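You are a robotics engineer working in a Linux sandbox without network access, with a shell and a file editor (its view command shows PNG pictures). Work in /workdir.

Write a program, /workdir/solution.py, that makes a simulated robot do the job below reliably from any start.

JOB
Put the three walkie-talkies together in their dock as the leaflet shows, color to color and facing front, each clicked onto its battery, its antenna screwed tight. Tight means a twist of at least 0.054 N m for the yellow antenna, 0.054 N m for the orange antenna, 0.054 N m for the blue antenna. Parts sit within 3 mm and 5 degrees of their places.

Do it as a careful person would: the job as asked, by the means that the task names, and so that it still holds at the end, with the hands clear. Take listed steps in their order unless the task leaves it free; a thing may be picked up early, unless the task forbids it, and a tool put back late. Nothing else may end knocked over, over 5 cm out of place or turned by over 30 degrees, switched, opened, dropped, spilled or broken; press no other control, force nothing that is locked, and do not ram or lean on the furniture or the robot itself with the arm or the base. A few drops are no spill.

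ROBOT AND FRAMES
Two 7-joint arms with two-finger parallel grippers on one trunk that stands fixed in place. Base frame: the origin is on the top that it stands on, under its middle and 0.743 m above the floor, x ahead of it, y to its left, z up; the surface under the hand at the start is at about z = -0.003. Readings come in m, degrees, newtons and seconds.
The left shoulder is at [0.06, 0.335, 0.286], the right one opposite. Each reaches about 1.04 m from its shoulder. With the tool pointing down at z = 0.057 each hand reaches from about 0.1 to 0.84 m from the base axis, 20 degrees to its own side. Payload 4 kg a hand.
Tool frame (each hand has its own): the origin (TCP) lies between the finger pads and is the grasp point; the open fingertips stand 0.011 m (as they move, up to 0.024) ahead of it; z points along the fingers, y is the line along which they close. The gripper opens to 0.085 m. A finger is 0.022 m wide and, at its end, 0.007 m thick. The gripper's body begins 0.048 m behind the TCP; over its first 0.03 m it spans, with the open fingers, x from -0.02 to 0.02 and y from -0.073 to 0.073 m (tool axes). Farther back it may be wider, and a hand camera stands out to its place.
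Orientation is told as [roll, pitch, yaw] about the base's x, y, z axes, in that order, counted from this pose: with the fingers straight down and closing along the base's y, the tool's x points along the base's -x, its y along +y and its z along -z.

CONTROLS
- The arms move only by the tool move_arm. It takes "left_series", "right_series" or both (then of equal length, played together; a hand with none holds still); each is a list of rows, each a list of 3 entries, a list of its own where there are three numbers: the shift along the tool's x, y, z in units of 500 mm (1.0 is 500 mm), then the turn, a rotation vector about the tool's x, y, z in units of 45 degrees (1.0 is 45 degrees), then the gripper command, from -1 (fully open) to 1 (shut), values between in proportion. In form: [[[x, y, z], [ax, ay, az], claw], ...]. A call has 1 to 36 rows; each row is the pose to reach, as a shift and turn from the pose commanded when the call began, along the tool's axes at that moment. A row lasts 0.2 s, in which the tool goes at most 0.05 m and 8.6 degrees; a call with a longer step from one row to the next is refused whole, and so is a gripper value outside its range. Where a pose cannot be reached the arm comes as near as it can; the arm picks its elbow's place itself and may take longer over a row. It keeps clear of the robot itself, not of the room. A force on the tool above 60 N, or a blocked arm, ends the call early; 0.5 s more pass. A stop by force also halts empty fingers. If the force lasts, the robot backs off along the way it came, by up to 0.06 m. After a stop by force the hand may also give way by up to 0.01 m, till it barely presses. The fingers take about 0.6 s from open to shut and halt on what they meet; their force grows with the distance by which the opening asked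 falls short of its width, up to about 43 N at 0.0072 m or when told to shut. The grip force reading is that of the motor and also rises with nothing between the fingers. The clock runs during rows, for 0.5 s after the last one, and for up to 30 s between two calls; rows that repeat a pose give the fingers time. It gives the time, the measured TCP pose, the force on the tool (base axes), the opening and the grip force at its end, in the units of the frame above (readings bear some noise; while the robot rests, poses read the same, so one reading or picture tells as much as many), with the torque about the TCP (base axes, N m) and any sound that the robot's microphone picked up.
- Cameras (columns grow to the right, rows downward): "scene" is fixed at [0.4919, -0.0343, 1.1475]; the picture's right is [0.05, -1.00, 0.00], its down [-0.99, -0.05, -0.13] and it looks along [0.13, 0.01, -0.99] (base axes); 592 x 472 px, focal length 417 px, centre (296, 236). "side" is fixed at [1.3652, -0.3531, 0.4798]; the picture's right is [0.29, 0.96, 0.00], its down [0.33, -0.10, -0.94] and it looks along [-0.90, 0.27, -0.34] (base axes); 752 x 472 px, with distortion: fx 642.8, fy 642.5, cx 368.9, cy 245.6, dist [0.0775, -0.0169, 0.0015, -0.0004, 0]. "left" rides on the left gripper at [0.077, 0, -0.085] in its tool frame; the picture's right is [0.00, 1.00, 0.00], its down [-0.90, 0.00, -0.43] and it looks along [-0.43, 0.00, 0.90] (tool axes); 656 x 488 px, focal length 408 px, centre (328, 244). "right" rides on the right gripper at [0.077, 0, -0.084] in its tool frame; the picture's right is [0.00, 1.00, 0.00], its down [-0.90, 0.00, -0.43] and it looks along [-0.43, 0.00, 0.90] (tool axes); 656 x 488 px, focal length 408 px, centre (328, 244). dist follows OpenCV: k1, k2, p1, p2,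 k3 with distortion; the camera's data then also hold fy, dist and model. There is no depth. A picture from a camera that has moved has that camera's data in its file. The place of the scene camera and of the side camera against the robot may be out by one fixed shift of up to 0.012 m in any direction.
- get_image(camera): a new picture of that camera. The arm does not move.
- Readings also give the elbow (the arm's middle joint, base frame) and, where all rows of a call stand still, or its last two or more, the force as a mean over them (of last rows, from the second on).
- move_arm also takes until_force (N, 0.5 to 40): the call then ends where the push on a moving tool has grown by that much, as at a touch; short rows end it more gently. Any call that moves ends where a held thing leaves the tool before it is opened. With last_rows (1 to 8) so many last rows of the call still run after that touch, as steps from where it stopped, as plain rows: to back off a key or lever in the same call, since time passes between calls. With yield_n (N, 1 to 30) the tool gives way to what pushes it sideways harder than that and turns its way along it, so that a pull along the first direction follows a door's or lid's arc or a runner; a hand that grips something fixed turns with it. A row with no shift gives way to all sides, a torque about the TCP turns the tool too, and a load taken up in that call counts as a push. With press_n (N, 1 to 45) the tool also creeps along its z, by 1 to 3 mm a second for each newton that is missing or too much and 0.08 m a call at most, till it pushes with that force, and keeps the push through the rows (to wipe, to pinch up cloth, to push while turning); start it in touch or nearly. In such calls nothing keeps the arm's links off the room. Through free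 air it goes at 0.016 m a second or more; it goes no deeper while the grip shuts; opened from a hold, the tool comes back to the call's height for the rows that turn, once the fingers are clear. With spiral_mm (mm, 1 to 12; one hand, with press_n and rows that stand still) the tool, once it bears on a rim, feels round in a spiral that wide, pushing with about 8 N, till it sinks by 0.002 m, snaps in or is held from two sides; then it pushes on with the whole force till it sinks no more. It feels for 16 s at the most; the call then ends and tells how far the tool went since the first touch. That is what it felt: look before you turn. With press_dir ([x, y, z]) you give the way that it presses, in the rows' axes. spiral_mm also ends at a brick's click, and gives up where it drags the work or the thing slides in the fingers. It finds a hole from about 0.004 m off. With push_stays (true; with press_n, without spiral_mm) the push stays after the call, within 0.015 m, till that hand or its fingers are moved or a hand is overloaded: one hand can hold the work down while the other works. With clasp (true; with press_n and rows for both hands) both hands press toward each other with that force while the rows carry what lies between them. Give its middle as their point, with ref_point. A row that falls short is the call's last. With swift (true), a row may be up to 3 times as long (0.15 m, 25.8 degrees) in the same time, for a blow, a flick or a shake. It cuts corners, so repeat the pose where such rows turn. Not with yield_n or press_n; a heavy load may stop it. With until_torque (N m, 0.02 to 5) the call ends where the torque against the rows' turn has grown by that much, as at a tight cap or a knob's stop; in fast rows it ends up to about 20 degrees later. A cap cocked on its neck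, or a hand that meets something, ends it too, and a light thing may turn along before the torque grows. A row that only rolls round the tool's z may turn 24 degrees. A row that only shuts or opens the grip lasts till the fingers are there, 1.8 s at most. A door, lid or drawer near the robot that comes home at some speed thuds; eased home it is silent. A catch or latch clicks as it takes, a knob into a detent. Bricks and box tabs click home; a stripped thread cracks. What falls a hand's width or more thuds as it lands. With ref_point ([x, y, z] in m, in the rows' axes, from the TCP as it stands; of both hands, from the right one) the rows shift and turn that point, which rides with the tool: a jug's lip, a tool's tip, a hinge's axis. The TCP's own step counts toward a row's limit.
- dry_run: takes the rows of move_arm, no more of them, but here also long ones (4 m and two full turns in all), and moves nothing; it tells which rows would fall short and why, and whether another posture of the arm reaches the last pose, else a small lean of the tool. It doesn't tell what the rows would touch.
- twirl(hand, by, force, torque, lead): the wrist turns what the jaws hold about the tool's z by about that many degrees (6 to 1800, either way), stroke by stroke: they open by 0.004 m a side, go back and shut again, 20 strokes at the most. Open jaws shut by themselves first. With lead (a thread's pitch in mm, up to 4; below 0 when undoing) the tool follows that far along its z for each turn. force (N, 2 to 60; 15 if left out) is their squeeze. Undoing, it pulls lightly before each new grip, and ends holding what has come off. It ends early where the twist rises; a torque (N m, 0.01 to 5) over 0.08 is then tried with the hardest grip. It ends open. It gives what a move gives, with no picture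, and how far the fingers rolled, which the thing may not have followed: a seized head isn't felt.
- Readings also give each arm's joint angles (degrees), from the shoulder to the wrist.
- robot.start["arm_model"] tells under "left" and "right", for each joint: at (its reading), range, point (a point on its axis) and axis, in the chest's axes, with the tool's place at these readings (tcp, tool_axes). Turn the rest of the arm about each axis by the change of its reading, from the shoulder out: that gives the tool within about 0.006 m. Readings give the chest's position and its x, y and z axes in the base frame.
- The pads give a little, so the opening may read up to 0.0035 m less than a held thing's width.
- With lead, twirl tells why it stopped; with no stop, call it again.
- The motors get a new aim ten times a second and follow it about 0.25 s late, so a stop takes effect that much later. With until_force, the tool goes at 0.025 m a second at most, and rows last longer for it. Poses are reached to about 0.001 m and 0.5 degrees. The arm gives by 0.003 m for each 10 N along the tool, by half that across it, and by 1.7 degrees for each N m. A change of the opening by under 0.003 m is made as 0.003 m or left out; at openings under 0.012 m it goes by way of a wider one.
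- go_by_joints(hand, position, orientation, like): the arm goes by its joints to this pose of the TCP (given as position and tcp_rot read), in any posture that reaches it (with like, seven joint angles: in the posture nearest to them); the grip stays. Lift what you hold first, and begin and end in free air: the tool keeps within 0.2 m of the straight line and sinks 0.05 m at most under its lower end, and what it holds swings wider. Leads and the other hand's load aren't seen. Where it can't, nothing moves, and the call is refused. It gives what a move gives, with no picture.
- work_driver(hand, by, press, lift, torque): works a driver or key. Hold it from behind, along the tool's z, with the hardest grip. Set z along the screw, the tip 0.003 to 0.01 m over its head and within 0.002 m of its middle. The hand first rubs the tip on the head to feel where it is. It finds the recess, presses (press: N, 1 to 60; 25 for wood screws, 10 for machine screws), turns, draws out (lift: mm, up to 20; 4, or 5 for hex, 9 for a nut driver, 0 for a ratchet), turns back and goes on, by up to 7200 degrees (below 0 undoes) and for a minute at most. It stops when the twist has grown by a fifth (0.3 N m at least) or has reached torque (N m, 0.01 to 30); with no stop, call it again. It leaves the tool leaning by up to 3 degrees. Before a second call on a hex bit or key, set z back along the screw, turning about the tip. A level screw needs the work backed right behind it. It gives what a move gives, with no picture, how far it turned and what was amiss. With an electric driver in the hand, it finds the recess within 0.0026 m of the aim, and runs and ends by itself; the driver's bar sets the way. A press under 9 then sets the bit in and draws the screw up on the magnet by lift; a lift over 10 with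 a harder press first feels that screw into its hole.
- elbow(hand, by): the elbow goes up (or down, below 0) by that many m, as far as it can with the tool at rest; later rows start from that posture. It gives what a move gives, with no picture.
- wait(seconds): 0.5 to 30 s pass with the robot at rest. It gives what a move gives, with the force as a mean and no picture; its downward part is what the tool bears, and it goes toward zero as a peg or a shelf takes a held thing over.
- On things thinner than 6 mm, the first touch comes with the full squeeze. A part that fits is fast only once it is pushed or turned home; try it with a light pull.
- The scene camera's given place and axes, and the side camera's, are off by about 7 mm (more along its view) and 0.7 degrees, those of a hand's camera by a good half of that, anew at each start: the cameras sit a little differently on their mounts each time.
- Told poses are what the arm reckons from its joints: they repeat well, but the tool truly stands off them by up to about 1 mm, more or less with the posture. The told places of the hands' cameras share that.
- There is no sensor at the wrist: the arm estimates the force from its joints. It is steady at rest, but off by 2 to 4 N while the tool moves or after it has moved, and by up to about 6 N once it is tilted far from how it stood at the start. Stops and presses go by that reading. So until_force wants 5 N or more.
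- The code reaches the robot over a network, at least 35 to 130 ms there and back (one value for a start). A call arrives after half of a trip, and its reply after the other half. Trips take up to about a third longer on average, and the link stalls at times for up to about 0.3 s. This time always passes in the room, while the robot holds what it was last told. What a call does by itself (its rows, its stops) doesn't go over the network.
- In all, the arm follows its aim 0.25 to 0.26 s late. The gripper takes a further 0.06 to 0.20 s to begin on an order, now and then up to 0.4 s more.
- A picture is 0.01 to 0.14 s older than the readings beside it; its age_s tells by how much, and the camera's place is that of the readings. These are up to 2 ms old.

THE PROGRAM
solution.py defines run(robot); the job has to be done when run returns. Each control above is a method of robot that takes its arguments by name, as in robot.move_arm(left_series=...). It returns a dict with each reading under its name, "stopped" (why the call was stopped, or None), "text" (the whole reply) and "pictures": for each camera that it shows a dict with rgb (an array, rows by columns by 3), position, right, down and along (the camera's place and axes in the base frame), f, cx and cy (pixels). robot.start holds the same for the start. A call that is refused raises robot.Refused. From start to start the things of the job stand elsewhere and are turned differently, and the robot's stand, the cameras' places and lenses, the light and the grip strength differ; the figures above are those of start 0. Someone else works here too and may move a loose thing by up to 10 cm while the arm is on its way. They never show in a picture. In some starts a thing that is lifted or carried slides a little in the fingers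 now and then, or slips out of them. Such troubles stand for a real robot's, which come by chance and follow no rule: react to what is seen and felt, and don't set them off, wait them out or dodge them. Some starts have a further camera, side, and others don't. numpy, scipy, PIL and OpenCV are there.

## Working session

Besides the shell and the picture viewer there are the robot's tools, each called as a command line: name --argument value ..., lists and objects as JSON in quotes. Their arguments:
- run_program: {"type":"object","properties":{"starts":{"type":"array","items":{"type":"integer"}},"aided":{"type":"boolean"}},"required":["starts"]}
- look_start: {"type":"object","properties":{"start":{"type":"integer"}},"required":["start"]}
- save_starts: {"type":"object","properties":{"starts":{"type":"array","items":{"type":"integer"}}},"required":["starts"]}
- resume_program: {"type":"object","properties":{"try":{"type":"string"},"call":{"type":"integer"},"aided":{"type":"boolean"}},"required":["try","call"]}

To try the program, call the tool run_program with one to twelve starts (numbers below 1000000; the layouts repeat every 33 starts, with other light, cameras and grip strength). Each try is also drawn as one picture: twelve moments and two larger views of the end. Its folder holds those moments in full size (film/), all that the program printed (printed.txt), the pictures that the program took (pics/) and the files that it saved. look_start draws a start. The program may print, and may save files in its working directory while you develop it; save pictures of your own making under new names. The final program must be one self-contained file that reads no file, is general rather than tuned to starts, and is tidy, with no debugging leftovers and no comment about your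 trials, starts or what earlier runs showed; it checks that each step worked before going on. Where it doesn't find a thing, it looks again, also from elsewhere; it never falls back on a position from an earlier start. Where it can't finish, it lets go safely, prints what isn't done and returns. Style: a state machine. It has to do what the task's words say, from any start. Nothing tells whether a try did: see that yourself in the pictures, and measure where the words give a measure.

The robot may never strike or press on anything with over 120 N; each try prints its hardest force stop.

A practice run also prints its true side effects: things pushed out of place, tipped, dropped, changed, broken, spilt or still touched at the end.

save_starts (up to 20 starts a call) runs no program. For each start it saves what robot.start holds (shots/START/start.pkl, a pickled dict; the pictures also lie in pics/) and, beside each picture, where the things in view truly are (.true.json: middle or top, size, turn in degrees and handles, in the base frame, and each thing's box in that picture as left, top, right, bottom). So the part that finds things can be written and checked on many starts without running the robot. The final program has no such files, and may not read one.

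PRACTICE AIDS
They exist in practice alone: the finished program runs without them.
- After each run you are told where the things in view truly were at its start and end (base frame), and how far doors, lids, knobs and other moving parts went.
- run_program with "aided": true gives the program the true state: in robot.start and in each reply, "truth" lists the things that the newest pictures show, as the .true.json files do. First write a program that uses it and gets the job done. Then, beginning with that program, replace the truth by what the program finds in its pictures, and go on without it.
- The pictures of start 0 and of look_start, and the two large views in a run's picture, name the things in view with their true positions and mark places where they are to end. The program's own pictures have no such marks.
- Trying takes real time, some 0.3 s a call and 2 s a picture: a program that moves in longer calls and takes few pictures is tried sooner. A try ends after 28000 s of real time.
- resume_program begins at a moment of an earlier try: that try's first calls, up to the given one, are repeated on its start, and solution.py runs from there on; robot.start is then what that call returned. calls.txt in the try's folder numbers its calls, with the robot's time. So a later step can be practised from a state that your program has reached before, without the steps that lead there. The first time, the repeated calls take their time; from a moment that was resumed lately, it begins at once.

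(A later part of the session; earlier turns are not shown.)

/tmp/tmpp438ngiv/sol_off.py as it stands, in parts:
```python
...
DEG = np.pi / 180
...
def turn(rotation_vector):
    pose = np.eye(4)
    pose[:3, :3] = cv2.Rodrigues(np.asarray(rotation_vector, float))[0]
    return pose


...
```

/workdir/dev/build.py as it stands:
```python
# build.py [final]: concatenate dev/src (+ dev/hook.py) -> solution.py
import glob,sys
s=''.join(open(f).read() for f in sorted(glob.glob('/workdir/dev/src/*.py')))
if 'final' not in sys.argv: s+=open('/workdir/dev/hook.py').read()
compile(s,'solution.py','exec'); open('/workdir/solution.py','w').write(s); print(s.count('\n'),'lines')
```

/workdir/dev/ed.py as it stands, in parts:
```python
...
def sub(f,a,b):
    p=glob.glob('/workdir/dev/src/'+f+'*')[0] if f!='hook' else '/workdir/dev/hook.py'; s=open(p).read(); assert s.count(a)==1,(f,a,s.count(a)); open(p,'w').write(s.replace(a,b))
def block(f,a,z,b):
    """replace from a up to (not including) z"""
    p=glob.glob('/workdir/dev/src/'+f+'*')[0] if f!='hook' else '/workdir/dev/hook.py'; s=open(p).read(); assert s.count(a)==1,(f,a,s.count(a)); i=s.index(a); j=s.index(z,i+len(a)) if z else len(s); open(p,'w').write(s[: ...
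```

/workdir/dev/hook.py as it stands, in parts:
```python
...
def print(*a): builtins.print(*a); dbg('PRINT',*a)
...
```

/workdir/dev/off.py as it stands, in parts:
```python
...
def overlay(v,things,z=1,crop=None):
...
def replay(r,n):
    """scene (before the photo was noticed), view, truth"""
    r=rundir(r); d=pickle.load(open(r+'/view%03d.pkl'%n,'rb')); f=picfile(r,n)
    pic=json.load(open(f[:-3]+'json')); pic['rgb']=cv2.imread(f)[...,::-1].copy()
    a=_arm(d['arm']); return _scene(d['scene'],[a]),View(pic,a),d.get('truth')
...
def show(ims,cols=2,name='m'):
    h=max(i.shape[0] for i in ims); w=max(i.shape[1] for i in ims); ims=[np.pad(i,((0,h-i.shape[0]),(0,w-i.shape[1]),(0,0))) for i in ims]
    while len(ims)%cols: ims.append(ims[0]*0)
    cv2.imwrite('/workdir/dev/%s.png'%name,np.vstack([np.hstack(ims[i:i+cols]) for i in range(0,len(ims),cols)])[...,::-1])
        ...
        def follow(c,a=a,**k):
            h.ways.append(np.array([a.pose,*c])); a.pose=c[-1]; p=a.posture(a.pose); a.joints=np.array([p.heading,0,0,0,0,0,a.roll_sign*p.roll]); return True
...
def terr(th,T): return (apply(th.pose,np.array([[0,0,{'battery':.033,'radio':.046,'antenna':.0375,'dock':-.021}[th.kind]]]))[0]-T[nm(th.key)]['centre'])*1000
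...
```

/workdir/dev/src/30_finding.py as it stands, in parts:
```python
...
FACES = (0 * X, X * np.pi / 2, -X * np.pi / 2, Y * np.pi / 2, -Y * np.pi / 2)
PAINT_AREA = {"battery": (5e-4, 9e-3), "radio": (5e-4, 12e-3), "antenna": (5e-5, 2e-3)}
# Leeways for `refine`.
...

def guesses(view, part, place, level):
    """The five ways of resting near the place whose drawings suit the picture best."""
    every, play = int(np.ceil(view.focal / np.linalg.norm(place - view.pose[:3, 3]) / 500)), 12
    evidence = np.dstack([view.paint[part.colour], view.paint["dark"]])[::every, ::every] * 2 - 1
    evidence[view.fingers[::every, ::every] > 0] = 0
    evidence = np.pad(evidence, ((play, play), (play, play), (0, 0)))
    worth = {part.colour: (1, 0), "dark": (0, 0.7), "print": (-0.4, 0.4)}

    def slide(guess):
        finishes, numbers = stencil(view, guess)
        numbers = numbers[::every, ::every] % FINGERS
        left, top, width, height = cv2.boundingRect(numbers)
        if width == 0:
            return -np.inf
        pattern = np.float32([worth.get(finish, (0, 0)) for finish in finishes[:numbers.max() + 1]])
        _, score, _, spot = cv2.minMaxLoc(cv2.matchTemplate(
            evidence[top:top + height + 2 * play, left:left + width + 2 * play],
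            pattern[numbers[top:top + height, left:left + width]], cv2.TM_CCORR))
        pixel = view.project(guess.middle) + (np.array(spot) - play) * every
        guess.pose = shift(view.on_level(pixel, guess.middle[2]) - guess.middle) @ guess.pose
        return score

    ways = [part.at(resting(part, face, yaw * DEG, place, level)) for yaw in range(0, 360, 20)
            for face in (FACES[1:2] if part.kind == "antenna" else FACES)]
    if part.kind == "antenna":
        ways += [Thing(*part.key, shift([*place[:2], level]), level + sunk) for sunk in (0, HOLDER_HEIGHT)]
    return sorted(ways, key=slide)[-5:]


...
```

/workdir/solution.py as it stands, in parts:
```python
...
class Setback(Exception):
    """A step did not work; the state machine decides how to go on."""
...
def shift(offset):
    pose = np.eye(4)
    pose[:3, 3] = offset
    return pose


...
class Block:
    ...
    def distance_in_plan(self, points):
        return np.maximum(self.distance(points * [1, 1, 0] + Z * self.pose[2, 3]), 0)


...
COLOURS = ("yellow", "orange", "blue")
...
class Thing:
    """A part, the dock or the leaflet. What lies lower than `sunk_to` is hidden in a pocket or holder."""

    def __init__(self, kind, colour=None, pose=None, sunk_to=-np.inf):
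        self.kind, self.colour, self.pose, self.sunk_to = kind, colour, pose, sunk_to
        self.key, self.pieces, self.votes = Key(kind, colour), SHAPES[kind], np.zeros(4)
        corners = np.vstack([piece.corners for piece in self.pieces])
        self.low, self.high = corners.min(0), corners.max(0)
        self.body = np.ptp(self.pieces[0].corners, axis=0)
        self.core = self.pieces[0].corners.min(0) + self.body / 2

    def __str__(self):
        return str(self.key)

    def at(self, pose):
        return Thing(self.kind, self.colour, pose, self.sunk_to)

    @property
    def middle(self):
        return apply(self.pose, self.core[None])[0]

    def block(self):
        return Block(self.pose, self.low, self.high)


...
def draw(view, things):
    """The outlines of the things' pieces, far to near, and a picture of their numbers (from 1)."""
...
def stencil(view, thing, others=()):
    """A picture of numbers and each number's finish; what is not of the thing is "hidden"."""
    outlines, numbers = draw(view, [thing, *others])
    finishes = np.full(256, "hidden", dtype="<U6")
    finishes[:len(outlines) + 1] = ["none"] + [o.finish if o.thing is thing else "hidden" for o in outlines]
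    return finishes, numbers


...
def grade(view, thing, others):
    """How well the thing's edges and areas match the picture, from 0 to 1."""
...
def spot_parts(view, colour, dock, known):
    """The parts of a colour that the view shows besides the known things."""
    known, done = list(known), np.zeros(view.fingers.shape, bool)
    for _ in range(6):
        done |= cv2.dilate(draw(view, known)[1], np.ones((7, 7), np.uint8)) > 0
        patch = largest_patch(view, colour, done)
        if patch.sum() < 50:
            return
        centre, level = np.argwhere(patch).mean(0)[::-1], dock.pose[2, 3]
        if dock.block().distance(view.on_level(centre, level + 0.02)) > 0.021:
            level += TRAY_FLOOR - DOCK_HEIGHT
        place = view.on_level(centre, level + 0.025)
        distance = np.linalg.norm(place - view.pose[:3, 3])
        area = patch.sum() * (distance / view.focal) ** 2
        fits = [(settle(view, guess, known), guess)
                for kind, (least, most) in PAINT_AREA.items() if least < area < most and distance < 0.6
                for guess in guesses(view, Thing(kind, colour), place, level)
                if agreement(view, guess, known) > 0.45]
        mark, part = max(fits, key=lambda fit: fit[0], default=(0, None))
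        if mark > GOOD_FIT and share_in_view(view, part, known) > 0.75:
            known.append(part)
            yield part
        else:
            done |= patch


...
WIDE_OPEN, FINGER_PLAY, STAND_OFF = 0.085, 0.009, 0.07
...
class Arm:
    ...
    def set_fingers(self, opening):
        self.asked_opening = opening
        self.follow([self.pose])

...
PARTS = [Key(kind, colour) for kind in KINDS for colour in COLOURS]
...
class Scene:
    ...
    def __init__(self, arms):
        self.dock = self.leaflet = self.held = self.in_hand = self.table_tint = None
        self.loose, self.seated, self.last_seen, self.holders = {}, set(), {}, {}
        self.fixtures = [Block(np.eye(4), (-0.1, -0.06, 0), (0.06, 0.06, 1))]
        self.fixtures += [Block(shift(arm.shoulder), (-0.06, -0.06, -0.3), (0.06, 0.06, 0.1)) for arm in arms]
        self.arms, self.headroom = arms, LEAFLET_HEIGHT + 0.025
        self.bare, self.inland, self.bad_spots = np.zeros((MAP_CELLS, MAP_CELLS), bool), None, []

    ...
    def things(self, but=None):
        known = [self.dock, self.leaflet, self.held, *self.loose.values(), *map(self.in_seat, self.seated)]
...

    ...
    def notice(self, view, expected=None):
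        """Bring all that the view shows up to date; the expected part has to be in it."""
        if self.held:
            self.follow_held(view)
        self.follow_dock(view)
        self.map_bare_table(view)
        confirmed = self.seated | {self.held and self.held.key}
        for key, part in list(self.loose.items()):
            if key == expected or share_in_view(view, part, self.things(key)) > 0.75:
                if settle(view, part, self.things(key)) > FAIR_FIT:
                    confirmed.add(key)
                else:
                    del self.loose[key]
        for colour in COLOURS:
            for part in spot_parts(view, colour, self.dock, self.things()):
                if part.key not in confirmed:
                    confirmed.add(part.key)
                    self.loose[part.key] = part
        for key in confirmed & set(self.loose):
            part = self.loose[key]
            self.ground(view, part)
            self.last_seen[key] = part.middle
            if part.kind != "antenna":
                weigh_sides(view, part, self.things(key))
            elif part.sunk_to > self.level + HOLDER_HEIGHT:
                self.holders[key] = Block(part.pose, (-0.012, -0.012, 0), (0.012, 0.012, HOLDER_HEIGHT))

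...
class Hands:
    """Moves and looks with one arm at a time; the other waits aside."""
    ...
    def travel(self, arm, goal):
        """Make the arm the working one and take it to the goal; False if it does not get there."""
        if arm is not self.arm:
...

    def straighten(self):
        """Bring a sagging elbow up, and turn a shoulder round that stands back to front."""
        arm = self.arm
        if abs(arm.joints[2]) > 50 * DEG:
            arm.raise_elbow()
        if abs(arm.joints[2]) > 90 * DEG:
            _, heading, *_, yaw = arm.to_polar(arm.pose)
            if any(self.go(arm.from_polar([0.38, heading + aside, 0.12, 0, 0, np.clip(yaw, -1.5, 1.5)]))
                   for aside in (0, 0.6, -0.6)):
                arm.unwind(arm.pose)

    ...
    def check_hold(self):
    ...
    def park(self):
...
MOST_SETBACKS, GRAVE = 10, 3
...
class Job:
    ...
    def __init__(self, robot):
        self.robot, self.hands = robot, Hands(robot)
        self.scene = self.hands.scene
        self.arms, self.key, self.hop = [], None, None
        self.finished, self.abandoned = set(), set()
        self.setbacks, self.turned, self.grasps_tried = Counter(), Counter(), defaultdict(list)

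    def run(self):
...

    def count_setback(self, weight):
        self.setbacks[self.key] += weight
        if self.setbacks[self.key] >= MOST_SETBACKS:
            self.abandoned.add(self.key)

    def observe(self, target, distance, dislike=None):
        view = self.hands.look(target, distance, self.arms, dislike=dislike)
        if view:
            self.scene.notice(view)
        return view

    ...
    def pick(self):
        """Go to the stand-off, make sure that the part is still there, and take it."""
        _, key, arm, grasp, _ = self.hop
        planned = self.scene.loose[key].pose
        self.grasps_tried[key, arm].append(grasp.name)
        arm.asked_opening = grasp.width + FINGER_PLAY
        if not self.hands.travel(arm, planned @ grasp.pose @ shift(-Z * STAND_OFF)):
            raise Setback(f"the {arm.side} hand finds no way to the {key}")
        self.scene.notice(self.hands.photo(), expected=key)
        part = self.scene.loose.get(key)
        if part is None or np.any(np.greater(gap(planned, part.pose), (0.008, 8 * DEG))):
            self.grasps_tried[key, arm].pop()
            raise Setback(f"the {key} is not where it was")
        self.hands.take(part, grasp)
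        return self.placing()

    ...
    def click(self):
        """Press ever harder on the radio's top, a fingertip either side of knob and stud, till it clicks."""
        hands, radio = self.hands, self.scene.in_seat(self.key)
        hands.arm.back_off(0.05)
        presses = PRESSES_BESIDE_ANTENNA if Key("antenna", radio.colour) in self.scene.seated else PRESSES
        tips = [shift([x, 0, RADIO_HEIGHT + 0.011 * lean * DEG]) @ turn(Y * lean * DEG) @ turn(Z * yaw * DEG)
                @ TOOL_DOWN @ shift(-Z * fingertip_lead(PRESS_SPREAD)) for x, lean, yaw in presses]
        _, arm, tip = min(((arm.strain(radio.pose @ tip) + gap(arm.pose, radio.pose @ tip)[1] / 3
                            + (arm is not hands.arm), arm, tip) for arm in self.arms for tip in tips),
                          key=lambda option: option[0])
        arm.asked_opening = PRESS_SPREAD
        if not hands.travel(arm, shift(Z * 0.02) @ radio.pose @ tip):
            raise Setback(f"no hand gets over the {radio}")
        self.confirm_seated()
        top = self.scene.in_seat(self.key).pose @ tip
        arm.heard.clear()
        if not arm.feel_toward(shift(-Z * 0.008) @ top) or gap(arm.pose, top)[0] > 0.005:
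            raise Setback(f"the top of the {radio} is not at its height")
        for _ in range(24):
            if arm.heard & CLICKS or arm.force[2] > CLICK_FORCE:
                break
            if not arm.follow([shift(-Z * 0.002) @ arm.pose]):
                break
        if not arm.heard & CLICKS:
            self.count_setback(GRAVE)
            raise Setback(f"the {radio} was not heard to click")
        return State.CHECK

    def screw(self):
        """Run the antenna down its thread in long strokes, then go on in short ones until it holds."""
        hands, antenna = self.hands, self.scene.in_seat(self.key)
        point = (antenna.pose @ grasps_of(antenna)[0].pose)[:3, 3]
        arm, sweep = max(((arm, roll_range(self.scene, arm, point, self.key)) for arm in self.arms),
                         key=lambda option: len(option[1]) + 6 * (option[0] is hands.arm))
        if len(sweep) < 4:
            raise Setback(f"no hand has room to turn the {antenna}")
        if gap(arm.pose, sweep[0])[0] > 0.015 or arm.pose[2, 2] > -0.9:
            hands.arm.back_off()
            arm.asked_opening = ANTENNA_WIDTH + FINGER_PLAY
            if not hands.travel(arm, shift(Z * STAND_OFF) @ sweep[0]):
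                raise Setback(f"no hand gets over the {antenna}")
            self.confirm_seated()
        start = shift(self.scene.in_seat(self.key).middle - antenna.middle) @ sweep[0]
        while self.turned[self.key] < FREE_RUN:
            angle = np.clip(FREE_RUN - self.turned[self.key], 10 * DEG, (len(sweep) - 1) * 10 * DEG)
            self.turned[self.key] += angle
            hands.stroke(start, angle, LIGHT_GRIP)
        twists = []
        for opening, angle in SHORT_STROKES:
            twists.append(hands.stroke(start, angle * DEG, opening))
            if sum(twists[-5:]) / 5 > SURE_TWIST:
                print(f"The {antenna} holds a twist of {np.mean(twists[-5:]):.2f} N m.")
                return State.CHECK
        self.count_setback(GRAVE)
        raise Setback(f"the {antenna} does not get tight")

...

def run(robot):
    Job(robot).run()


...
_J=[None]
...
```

```bash
cd /workdir && cat > /tmp/v168.py <<'E'
from off import *
r='025_start168'
ims=[]
for n in (86,89,92,106):
    s,v,T=replay(r,n)
    print(n,T['orange battery'])
    ims.append(overlay(v,[s.dock]))
show(ims,2)
E
dev/py /tmp/v168.py
```

```text
86 {'name': 'orange battery', 'centre': [0.493, -0.086, 0.075], 'size': [0.054, 0.032, 0.066], 'yaw': 131.0, 'tilt': 0, 'foot_top_z': [0.042, 0.108]}
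89 {'name': 'orange battery', 'centre': [0.493, -0.086, 0.075], 'size': [0.054, 0.032, 0.066], 'yaw': 131.0, 'tilt': 0, 'foot_top_z': [0.042, 0.108]}
92 {'name': 'orange battery', 'centre': [0.493, -0.086, 0.075], 'size': [0.054, 0.032, 0.066], 'yaw': 131.0, 'tilt': 0, 'foot_top_z': [0.042, 0.108]}
106 {'name': 'orange battery', 'centre': [0.493, -0.086, 0.075], 'size': [0.054, 0.032, 0.066], 'yaw': 131.0, 'tilt': 0, 'foot_top_z': [0.042, 0.108]}
```

View /workdir/dev/m.png

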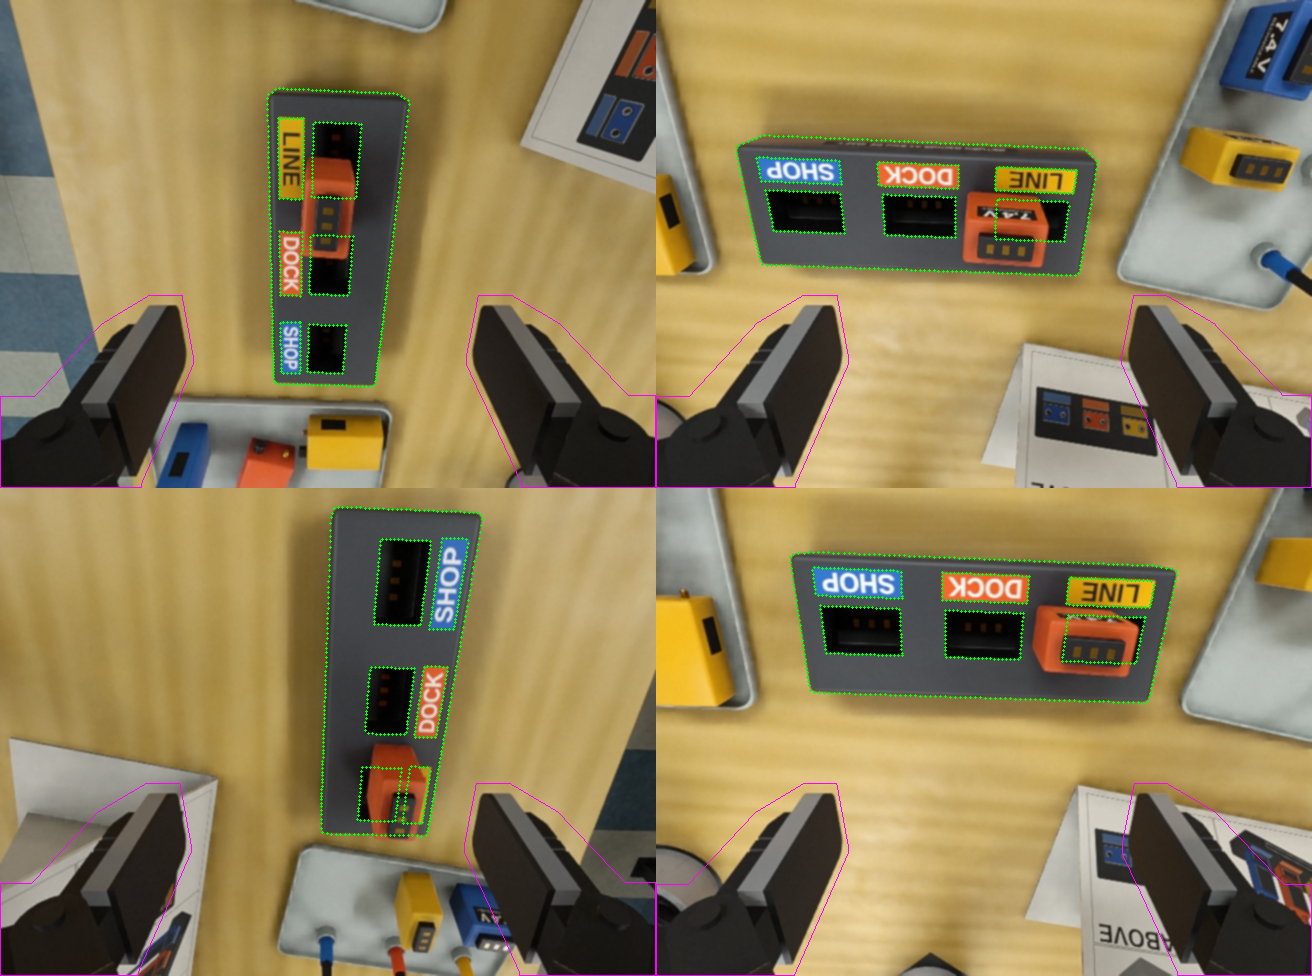

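```bash
cd /workdir && grep -n "" runs/025_start168/dbg.txt | sed -n 141,215p | cut -c1-200
```

```text
141:217    . 134 move_ r 1 [ 709.  -360.   253.8] j [ 0 53 12 32 -9 95 96] F [-0.3, 0.1, -1.1] Mz -0.02 op 0.0853 0.1  
142:217  pic 135 0.1s dock False sh 0.00 g 0.00 err[ 1.6 -1.5 -0. ] yaw 0 tilt 0/0
143:217  is_seated battery orange None sh 0.00 g 0.00 err[-46.4  40.5 -28. ] yaw 2 tilt 0/0
144:219    . 137 move_ r 9 [ 763.3 -248.1  241.3] j [  8  48   3  46  -2  70 144] F [-1.5, -2.0, -1.5] Mz 0.05 op 0.0853 0.1  
145:219  pic 138 0.1s dock False sh 0.00 g 0.00 err[ 1.6 -1.5 -0. ] yaw 0 tilt 0/0
146:219  is_seated battery orange None sh 0.00 g 0.00 err[-46.4  40.5 -28. ] yaw 2 tilt 0/0
147:223    . 140 move_ r 13 [ 583.8 -503.6  256.6] j [ -7  36  23  67 -14  80  89] F [2.1, -0.8, -0.4] Mz 0.06 op 0.0853 0.0  
148:223  pic 141 0.1s dock False sh 0.00 g 0.00 err[ 1.6 -1.5 -0. ] yaw 0 tilt 0/0
149:223  is_seated battery orange None sh 0.00 g 0.00 err[-46.4  40.5 -28. ] yaw 2 tilt 0/0
150:231    . 143 move_ r 36 [212.9 159.4 254.8] j [  95   33   39   77  -20   78 -101] F [1.5, -1.7, -0.2] Mz 0.03 op 0.0853 0.1  
151:233    . 144 move_ r 6 [128.  207.4 253.7] j [ 104   38   41   70  -24   81 -125] F [0.7, -1.1, 0.2] Mz -0.05 op 0.0853 0.2  
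152:233  pic 145 1.0s dock False sh 0.00 g 0.00 err[ 1.6 -1.5 -0. ] yaw 0 tilt 0/0
153:233   NEW blue radio g 0.80 m 154 err[-519.2  188.5  -29.6] yaw 99 tilt 81/0
154:233  is_seated battery orange None sh 0.00 g 0.00 err[-46.4  40.5 -28. ] yaw 2 tilt 0/0
155:238    . 147 move_ r 17 [274.4 342.3 257. ] j [ 79  48  19  45 -17  74 -34] F [0.8, -0.9, -0.2] Mz -0.03 op 0.0853 0.0  
156:238  pic 148 0.6s dock False sh 0.00 g 0.00 err[ 1.6 -1.5 -0. ] yaw 0 tilt 0/0
157:238   NEW blue radio g 0.88 m 260 err[ 0.4 -1.   0.1] yaw -0 tilt 0/0
158:238  is_seated battery orange None sh 0.00 g 0.00 err[-46.4  40.5 -28. ] yaw 2 tilt 0/0
159:238    dry right hand would fall short: row 4, 5, 6, 7, 8, 9, 10, 11, 12, 13, 14, 15 (row 4: the arm would meet the other arm; short by 0.029 m and 1.0 degrees; another posture of the arm reaches 
160:238  NO TRAVEL right [-48.5 145.5 256.9] [567.1 103.1  27.2   0.   72.7  -1.9] 0.0s
161:238  NO TRAVEL right [-61.2 200.9 238.7] [678.3 103.1  48.7   0.  100.3  -1.9] 0.0s
162:245    . 151 move_ r 29 [-87.1 182.6 242.1] j [102  46  -9  51   5  98  41] F [1.7, -2.8, -0.7] Mz 0.04 op 0.0853 0.1  
163:245  pic 152 0.2s dock False sh 0.48 g 0.69 err[ 1.6 -1.5 -0. ] yaw 0 tilt 0/0
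164:245  is_seated battery orange None sh 0.00 g 0.00 err[-46.4  40.5 -28. ] yaw 2 tilt 0/0
165:245 PRINT The orange battery is nowhere to be seen.
166:245 == CHOOSE battery orange
167:245 == PLAN battery orange
168:245  plan 0.9s yellow battery ('0.32', 'right', (0, 0), False)
169:245  plan 0.9s blue battery ('0.67', 'right', (0, 0), False)
170:245 == PICK battery blue
171:245  NO TRAVEL right [ 704.6 -137.   132.4] [688.9  17.1  59.3  -0.   79.3 -17.6] 0.0s
172:245 PRINT pick: the right hand finds no way to the blue battery
173:245 == RECOVER battery blue
174:245 == CHOOSE battery blue
175:245 == PLAN battery blue
176:245  plan 0.8s yellow battery ('0.32', 'right', (0, 0), False)
177:245  plan 0.9s blue battery ('1.35', 'right', (90, 0), False)
178:245 == PICK battery yellow
179:245  NO TRAVEL right [ 646.8 -181.8  132.2] [622.9  14.7  48.3  -0.   66.8  66.6] 0.0s
180:245 PRINT pick: the right hand finds no way to the yellow battery
181:245 == RECOVER battery yellow
182:245 == CHOOSE battery yellow
183:245 == PLAN battery yellow
184:245  plan 0.9s yellow battery ('0.78', 'right', (180, 0), False)
185:245  plan 0.9s blue battery ('1.35', 'right', (90, 0), False)
186:245 == PICK battery yellow
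187:245  NO TRAVEL right [ 646.8 -181.8  132.2] [ 622.9   14.7   48.3   -0.    66.8 -113.4] 0.0s
188:245 PRINT pick: the right hand finds no way to the yellow battery
189:245 == RECOVER battery yellow
190:245 == CHOOSE battery yellow
191:245 == PLAN battery yellow
192:245  plan 0.9s yellow battery ('1.34', 'right', (90, 0), False)
193:245  plan 0.9s blue battery ('1.35', 'right', (90, 0), False)
194:245 == PICK battery blue
195:245  NO TRAVEL right [ 704.6 -137.   129.1] [ 688.1   17.1   59.5   -0.    78.8 -107.6] 0.0s
196:245 PRINT pick: the right hand finds no way to the blue battery
197:245 == RECOVER battery blue
198:245 == CHOOSE battery blue
199:245 == PLAN battery blue
200:245  plan 0.9s yellow battery ('1.34', 'right', (90, 0), False)
201:245  plan 0.9s blue battery ('1.95', 'right', (0, 15), False)
202:245 == PICK battery yellow
203:245  NO TRAVEL right [ 646.8 -181.8  129. ] [622.1  14.7  48.5  -0.   66.3 -23.4] 0.0s
204:245 PRINT pick: the right hand finds no way to the yellow battery
205:245 == RECOVER battery yellow
206:245 == CHOOSE battery yellow
207:245 == PLAN battery yellow
208:245  plan 0.9s yellow battery ('2.31', 'right', (180, -15), False)
209:245  plan 0.9s blue battery ('1.95', 'right', (0, 15), False)
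210:245 == PICK battery blue
211:245  NO TRAVEL right [ 684.1 -151.3  129.1] [589.1  13.9  45.1   7.2  46.6 -25.1] 0.0s
212:245 PRINT pick: the right hand finds no way to the blue battery
213:245 == RECOVER battery blue
214:245 == CHOOSE battery blue
215:245 == PLAN battery blue
```

```bash
cd /workdir && cp -r dev/src dev/src_run025 && cat dev/ed.py dev/py
cat > /tmp/e1.py <<'E'
from ed import *
sub('30','''PAINT_AREA = {''','''# The turns that leave it leaning, on an edge or a corner.
LEANS = [turn(Z * way * DEG)[:3, 0] * lean * DEG for lean in (25, 55, 90, 120) for way in range(0, 360, 30)]
PAINT_AREA = {''')
sub('30','''def guesses(view, part, place, level):
    """The five ways''','''def guesses(view, part, place, level, leans):
    """The five ways''')
sub('30','''            for face in (FACES[1:2] if part.kind == "antenna" else FACES)]''','''            for face in (FACES[1:2] if part.kind == "antenna" else (*FACES, *leans))]''')
E
grep -n "spot_parts\|guesses(" dev/src/*.py
```

```text
import glob
def sub(f,a,b):
    p=glob.glob('/workdir/dev/src/'+f+'*')[0] if f!='hook' else '/workdir/dev/hook.py'; s=open(p).read(); assert s.count(a)==1,(f,a,s.count(a)); open(p,'w').write(s.replace(a,b))
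def block(f,a,z,b):
    """replace from a up to (not including) z"""
    p=glob.glob('/workdir/dev/src/'+f+'*')[0] if f!='hook' else '/workdir/dev/hook.py'; s=open(p).read(); assert s.count(a)==1,(f,a,s.count(a)); i=s.index(a); j=s.index(z,i+len(a)) if z else len(s); open(p,'w').write(s[:i]+b+s[j:])
#!/bin/bash
cd /workdir; OMP_NUM_THREADS=1 PYTHONPATH=/workdir/dev:$PYTHONPATH exec python3 "$@"
dev/src/30_finding.py:128:def guesses(view, part, place, level):
dev/src/30_finding.py:178:def spot_parts(view, colour, dock, known):
dev/src/30_finding.py:194:                for guess in guesses(view, Thing(kind, colour), place, level)
dev/src/50_scene.py:95:            for part in spot_parts(view, colour, self.dock, self.things()):
```

```bash
cd /workdir && cat > /tmp/e1.py <<'E'
from ed import *
sub('30','''        done |= cv2.dilate(draw(view, known)[1], np.ones((7, 7), np.uint8)) > 0
''','''        finishes, numbers = stencil(view, dock, [thing for thing in known if thing is not dock])
        done |= cv2.dilate(np.uint8(np.isin(finishes, ("hidden", colour)))[numbers], np.ones((7, 7))) > 0
''')
sub('50','''        self.loose, self.seated, self.last_seen, self.holders = {}, set(), {}, {}
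''','''        self.loose, self.seated, self.lost, self.last_seen, self.holders = {}, set(), set(), {}, {}
''')
sub('50','''        for key in confirmed & set(self.loose):
''','''        self.lost -= confirmed
        for key in confirmed & set(self.loose):
''')
sub('70','''    def straighten(self):''','''    def reach(self, arm, goal, part):
        """Take the empty hand to the goal beside a part, if need be by way of its parking place."""
        if not self.travel(arm, goal):
            self.park()
            if not self.travel(arm, goal):
                raise Setback(f"the {arm.side} hand finds no way to the {part}")

    def straighten(self):''')
sub('80','''        self.finished, self.abandoned = set(), set()
        self.setbacks, self.turned, self.grasps_tried = Counter(), Counter(), defaultdict(list)
''','''        self.finished, self.grasps_tried = set(), defaultdict(list)
        self.setbacks, self.turned = Counter(), Counter()
''')
block('80','''    def count_setback(self, weight):''','''    def observe''','''    @property
    def abandoned(self):
        """Parts that have failed too often, or that were searched for in vain and not seen since."""
        return {key for key in PARTS if self.setbacks[key] >= MOST_SETBACKS} | self.scene.lost

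''')
import re,glob
p=glob.glob('/workdir/dev/src/80*')[0]; s=open(p).read()
s=re.sub(r'self\.count_setback\((.*?)\)',r'self.setbacks[self.key] += \1',s); open(p,'w').write(s)
sub('80','''        self.abandoned.add(self.key)
''','''        scene.lost.add(self.key)
''')
sub('80','''        if not self.hands.travel(arm, planned @ grasp.pose @ shift(-Z * STAND_OFF)):
            raise Setback(f"the {arm.side} hand finds no way to the {key}")
''','''        self.hands.reach(arm, planned @ grasp.pose @ shift(-Z * STAND_OFF), key)
''')
sub('80','''        if not hands.travel(arm, shift(Z * 0.02) @ radio.pose @ tip):
            raise Setback(f"no hand gets over the {radio}")
''','''        hands.reach(arm, shift(Z * 0.02) @ radio.pose @ tip, radio)
''')
sub('80','''            if not hands.travel(arm, shift(Z * STAND_OFF) @ sweep[0]):
                raise Setback(f"no hand gets over the {antenna}")
''','''            hands.reach(arm, shift(Z * STAND_OFF) @ sweep[0], antenna)
''')
sub('hook','''def run(robot):''','''_DROP=False; _drops=Counter(); _move=Hands.move
def _m(h,poses,**k):
    p=h.scene.held
    if _DROP and p and len(poses)>3 and _J[0].hop.stop is None and _drops[p.key]<1:
        if _rng[0] is None: _rng[0]=np.random.default_rng(int(np.asarray(h.robot.start['pictures']['left']['rgb']).sum()))
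        _drops[p.key]+=1
        I=[i for i,q in enumerate(poses) if h.scene.dock.block().distance_in_plan((q@h.scene.in_hand)[:3,3])<0.02]
        if I and _rng[0].random()<{'battery':.7,'radio':.55,'antenna':.3}[p.kind]:
            i=_rng[0].choice(I); a=h.arm; a.follow(poses[:i+1]); a.set_fingers(a.opening+0.014); a.follow([a.pose]); a.set_fingers(0); print('DROP',p)
            return h.check_hold()
    return _move(h,poses,**k)
Hands.move=_m
def run(robot):''')
E
dev/py /tmp/e1.py && python3 dev/build.py && sed -i 's/^_DROP=False/_DROP=True/' solution.py && cat > /tmp/v168.py <<'E'
from off import *
r='025_start168'
for n in (86,89,92,100,103,106,109,112,121):
    s,v,T=replay(r,n)
    print(n,[(str(p),terr(p,T),round(grade(v,p,s.things(p.key)),2)) for c in COLOURS for p in spot_parts(v,c,s.dock,s.things())])
E
dev/py /tmp/v168.py; nproc
```

```text
1916 lines
86 [('orange battery', array([-0.36, -1.47,  0.27]), np.float64(0.94))]
89 [('orange battery', array([-0.3 , -0.89, -0.07]), np.float64(0.88))]
92 [('orange battery', array([-0.53, -0.99, -0.29]), np.float64(0.93))]
100 [('orange battery', array([-0.19, -0.98, -0.16]), np.float64(0.89))]
103 [('orange battery', array([-0.43, -1.59,  0.32]), np.float64(0.95))]
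106 [('orange battery', array([-0.36, -0.86, -0.24]), np.float64(0.93))]
109 []
112 [('orange battery', array([-0.18, -1.13, -0.22]), np.float64(0.93))]
121 []
2
```

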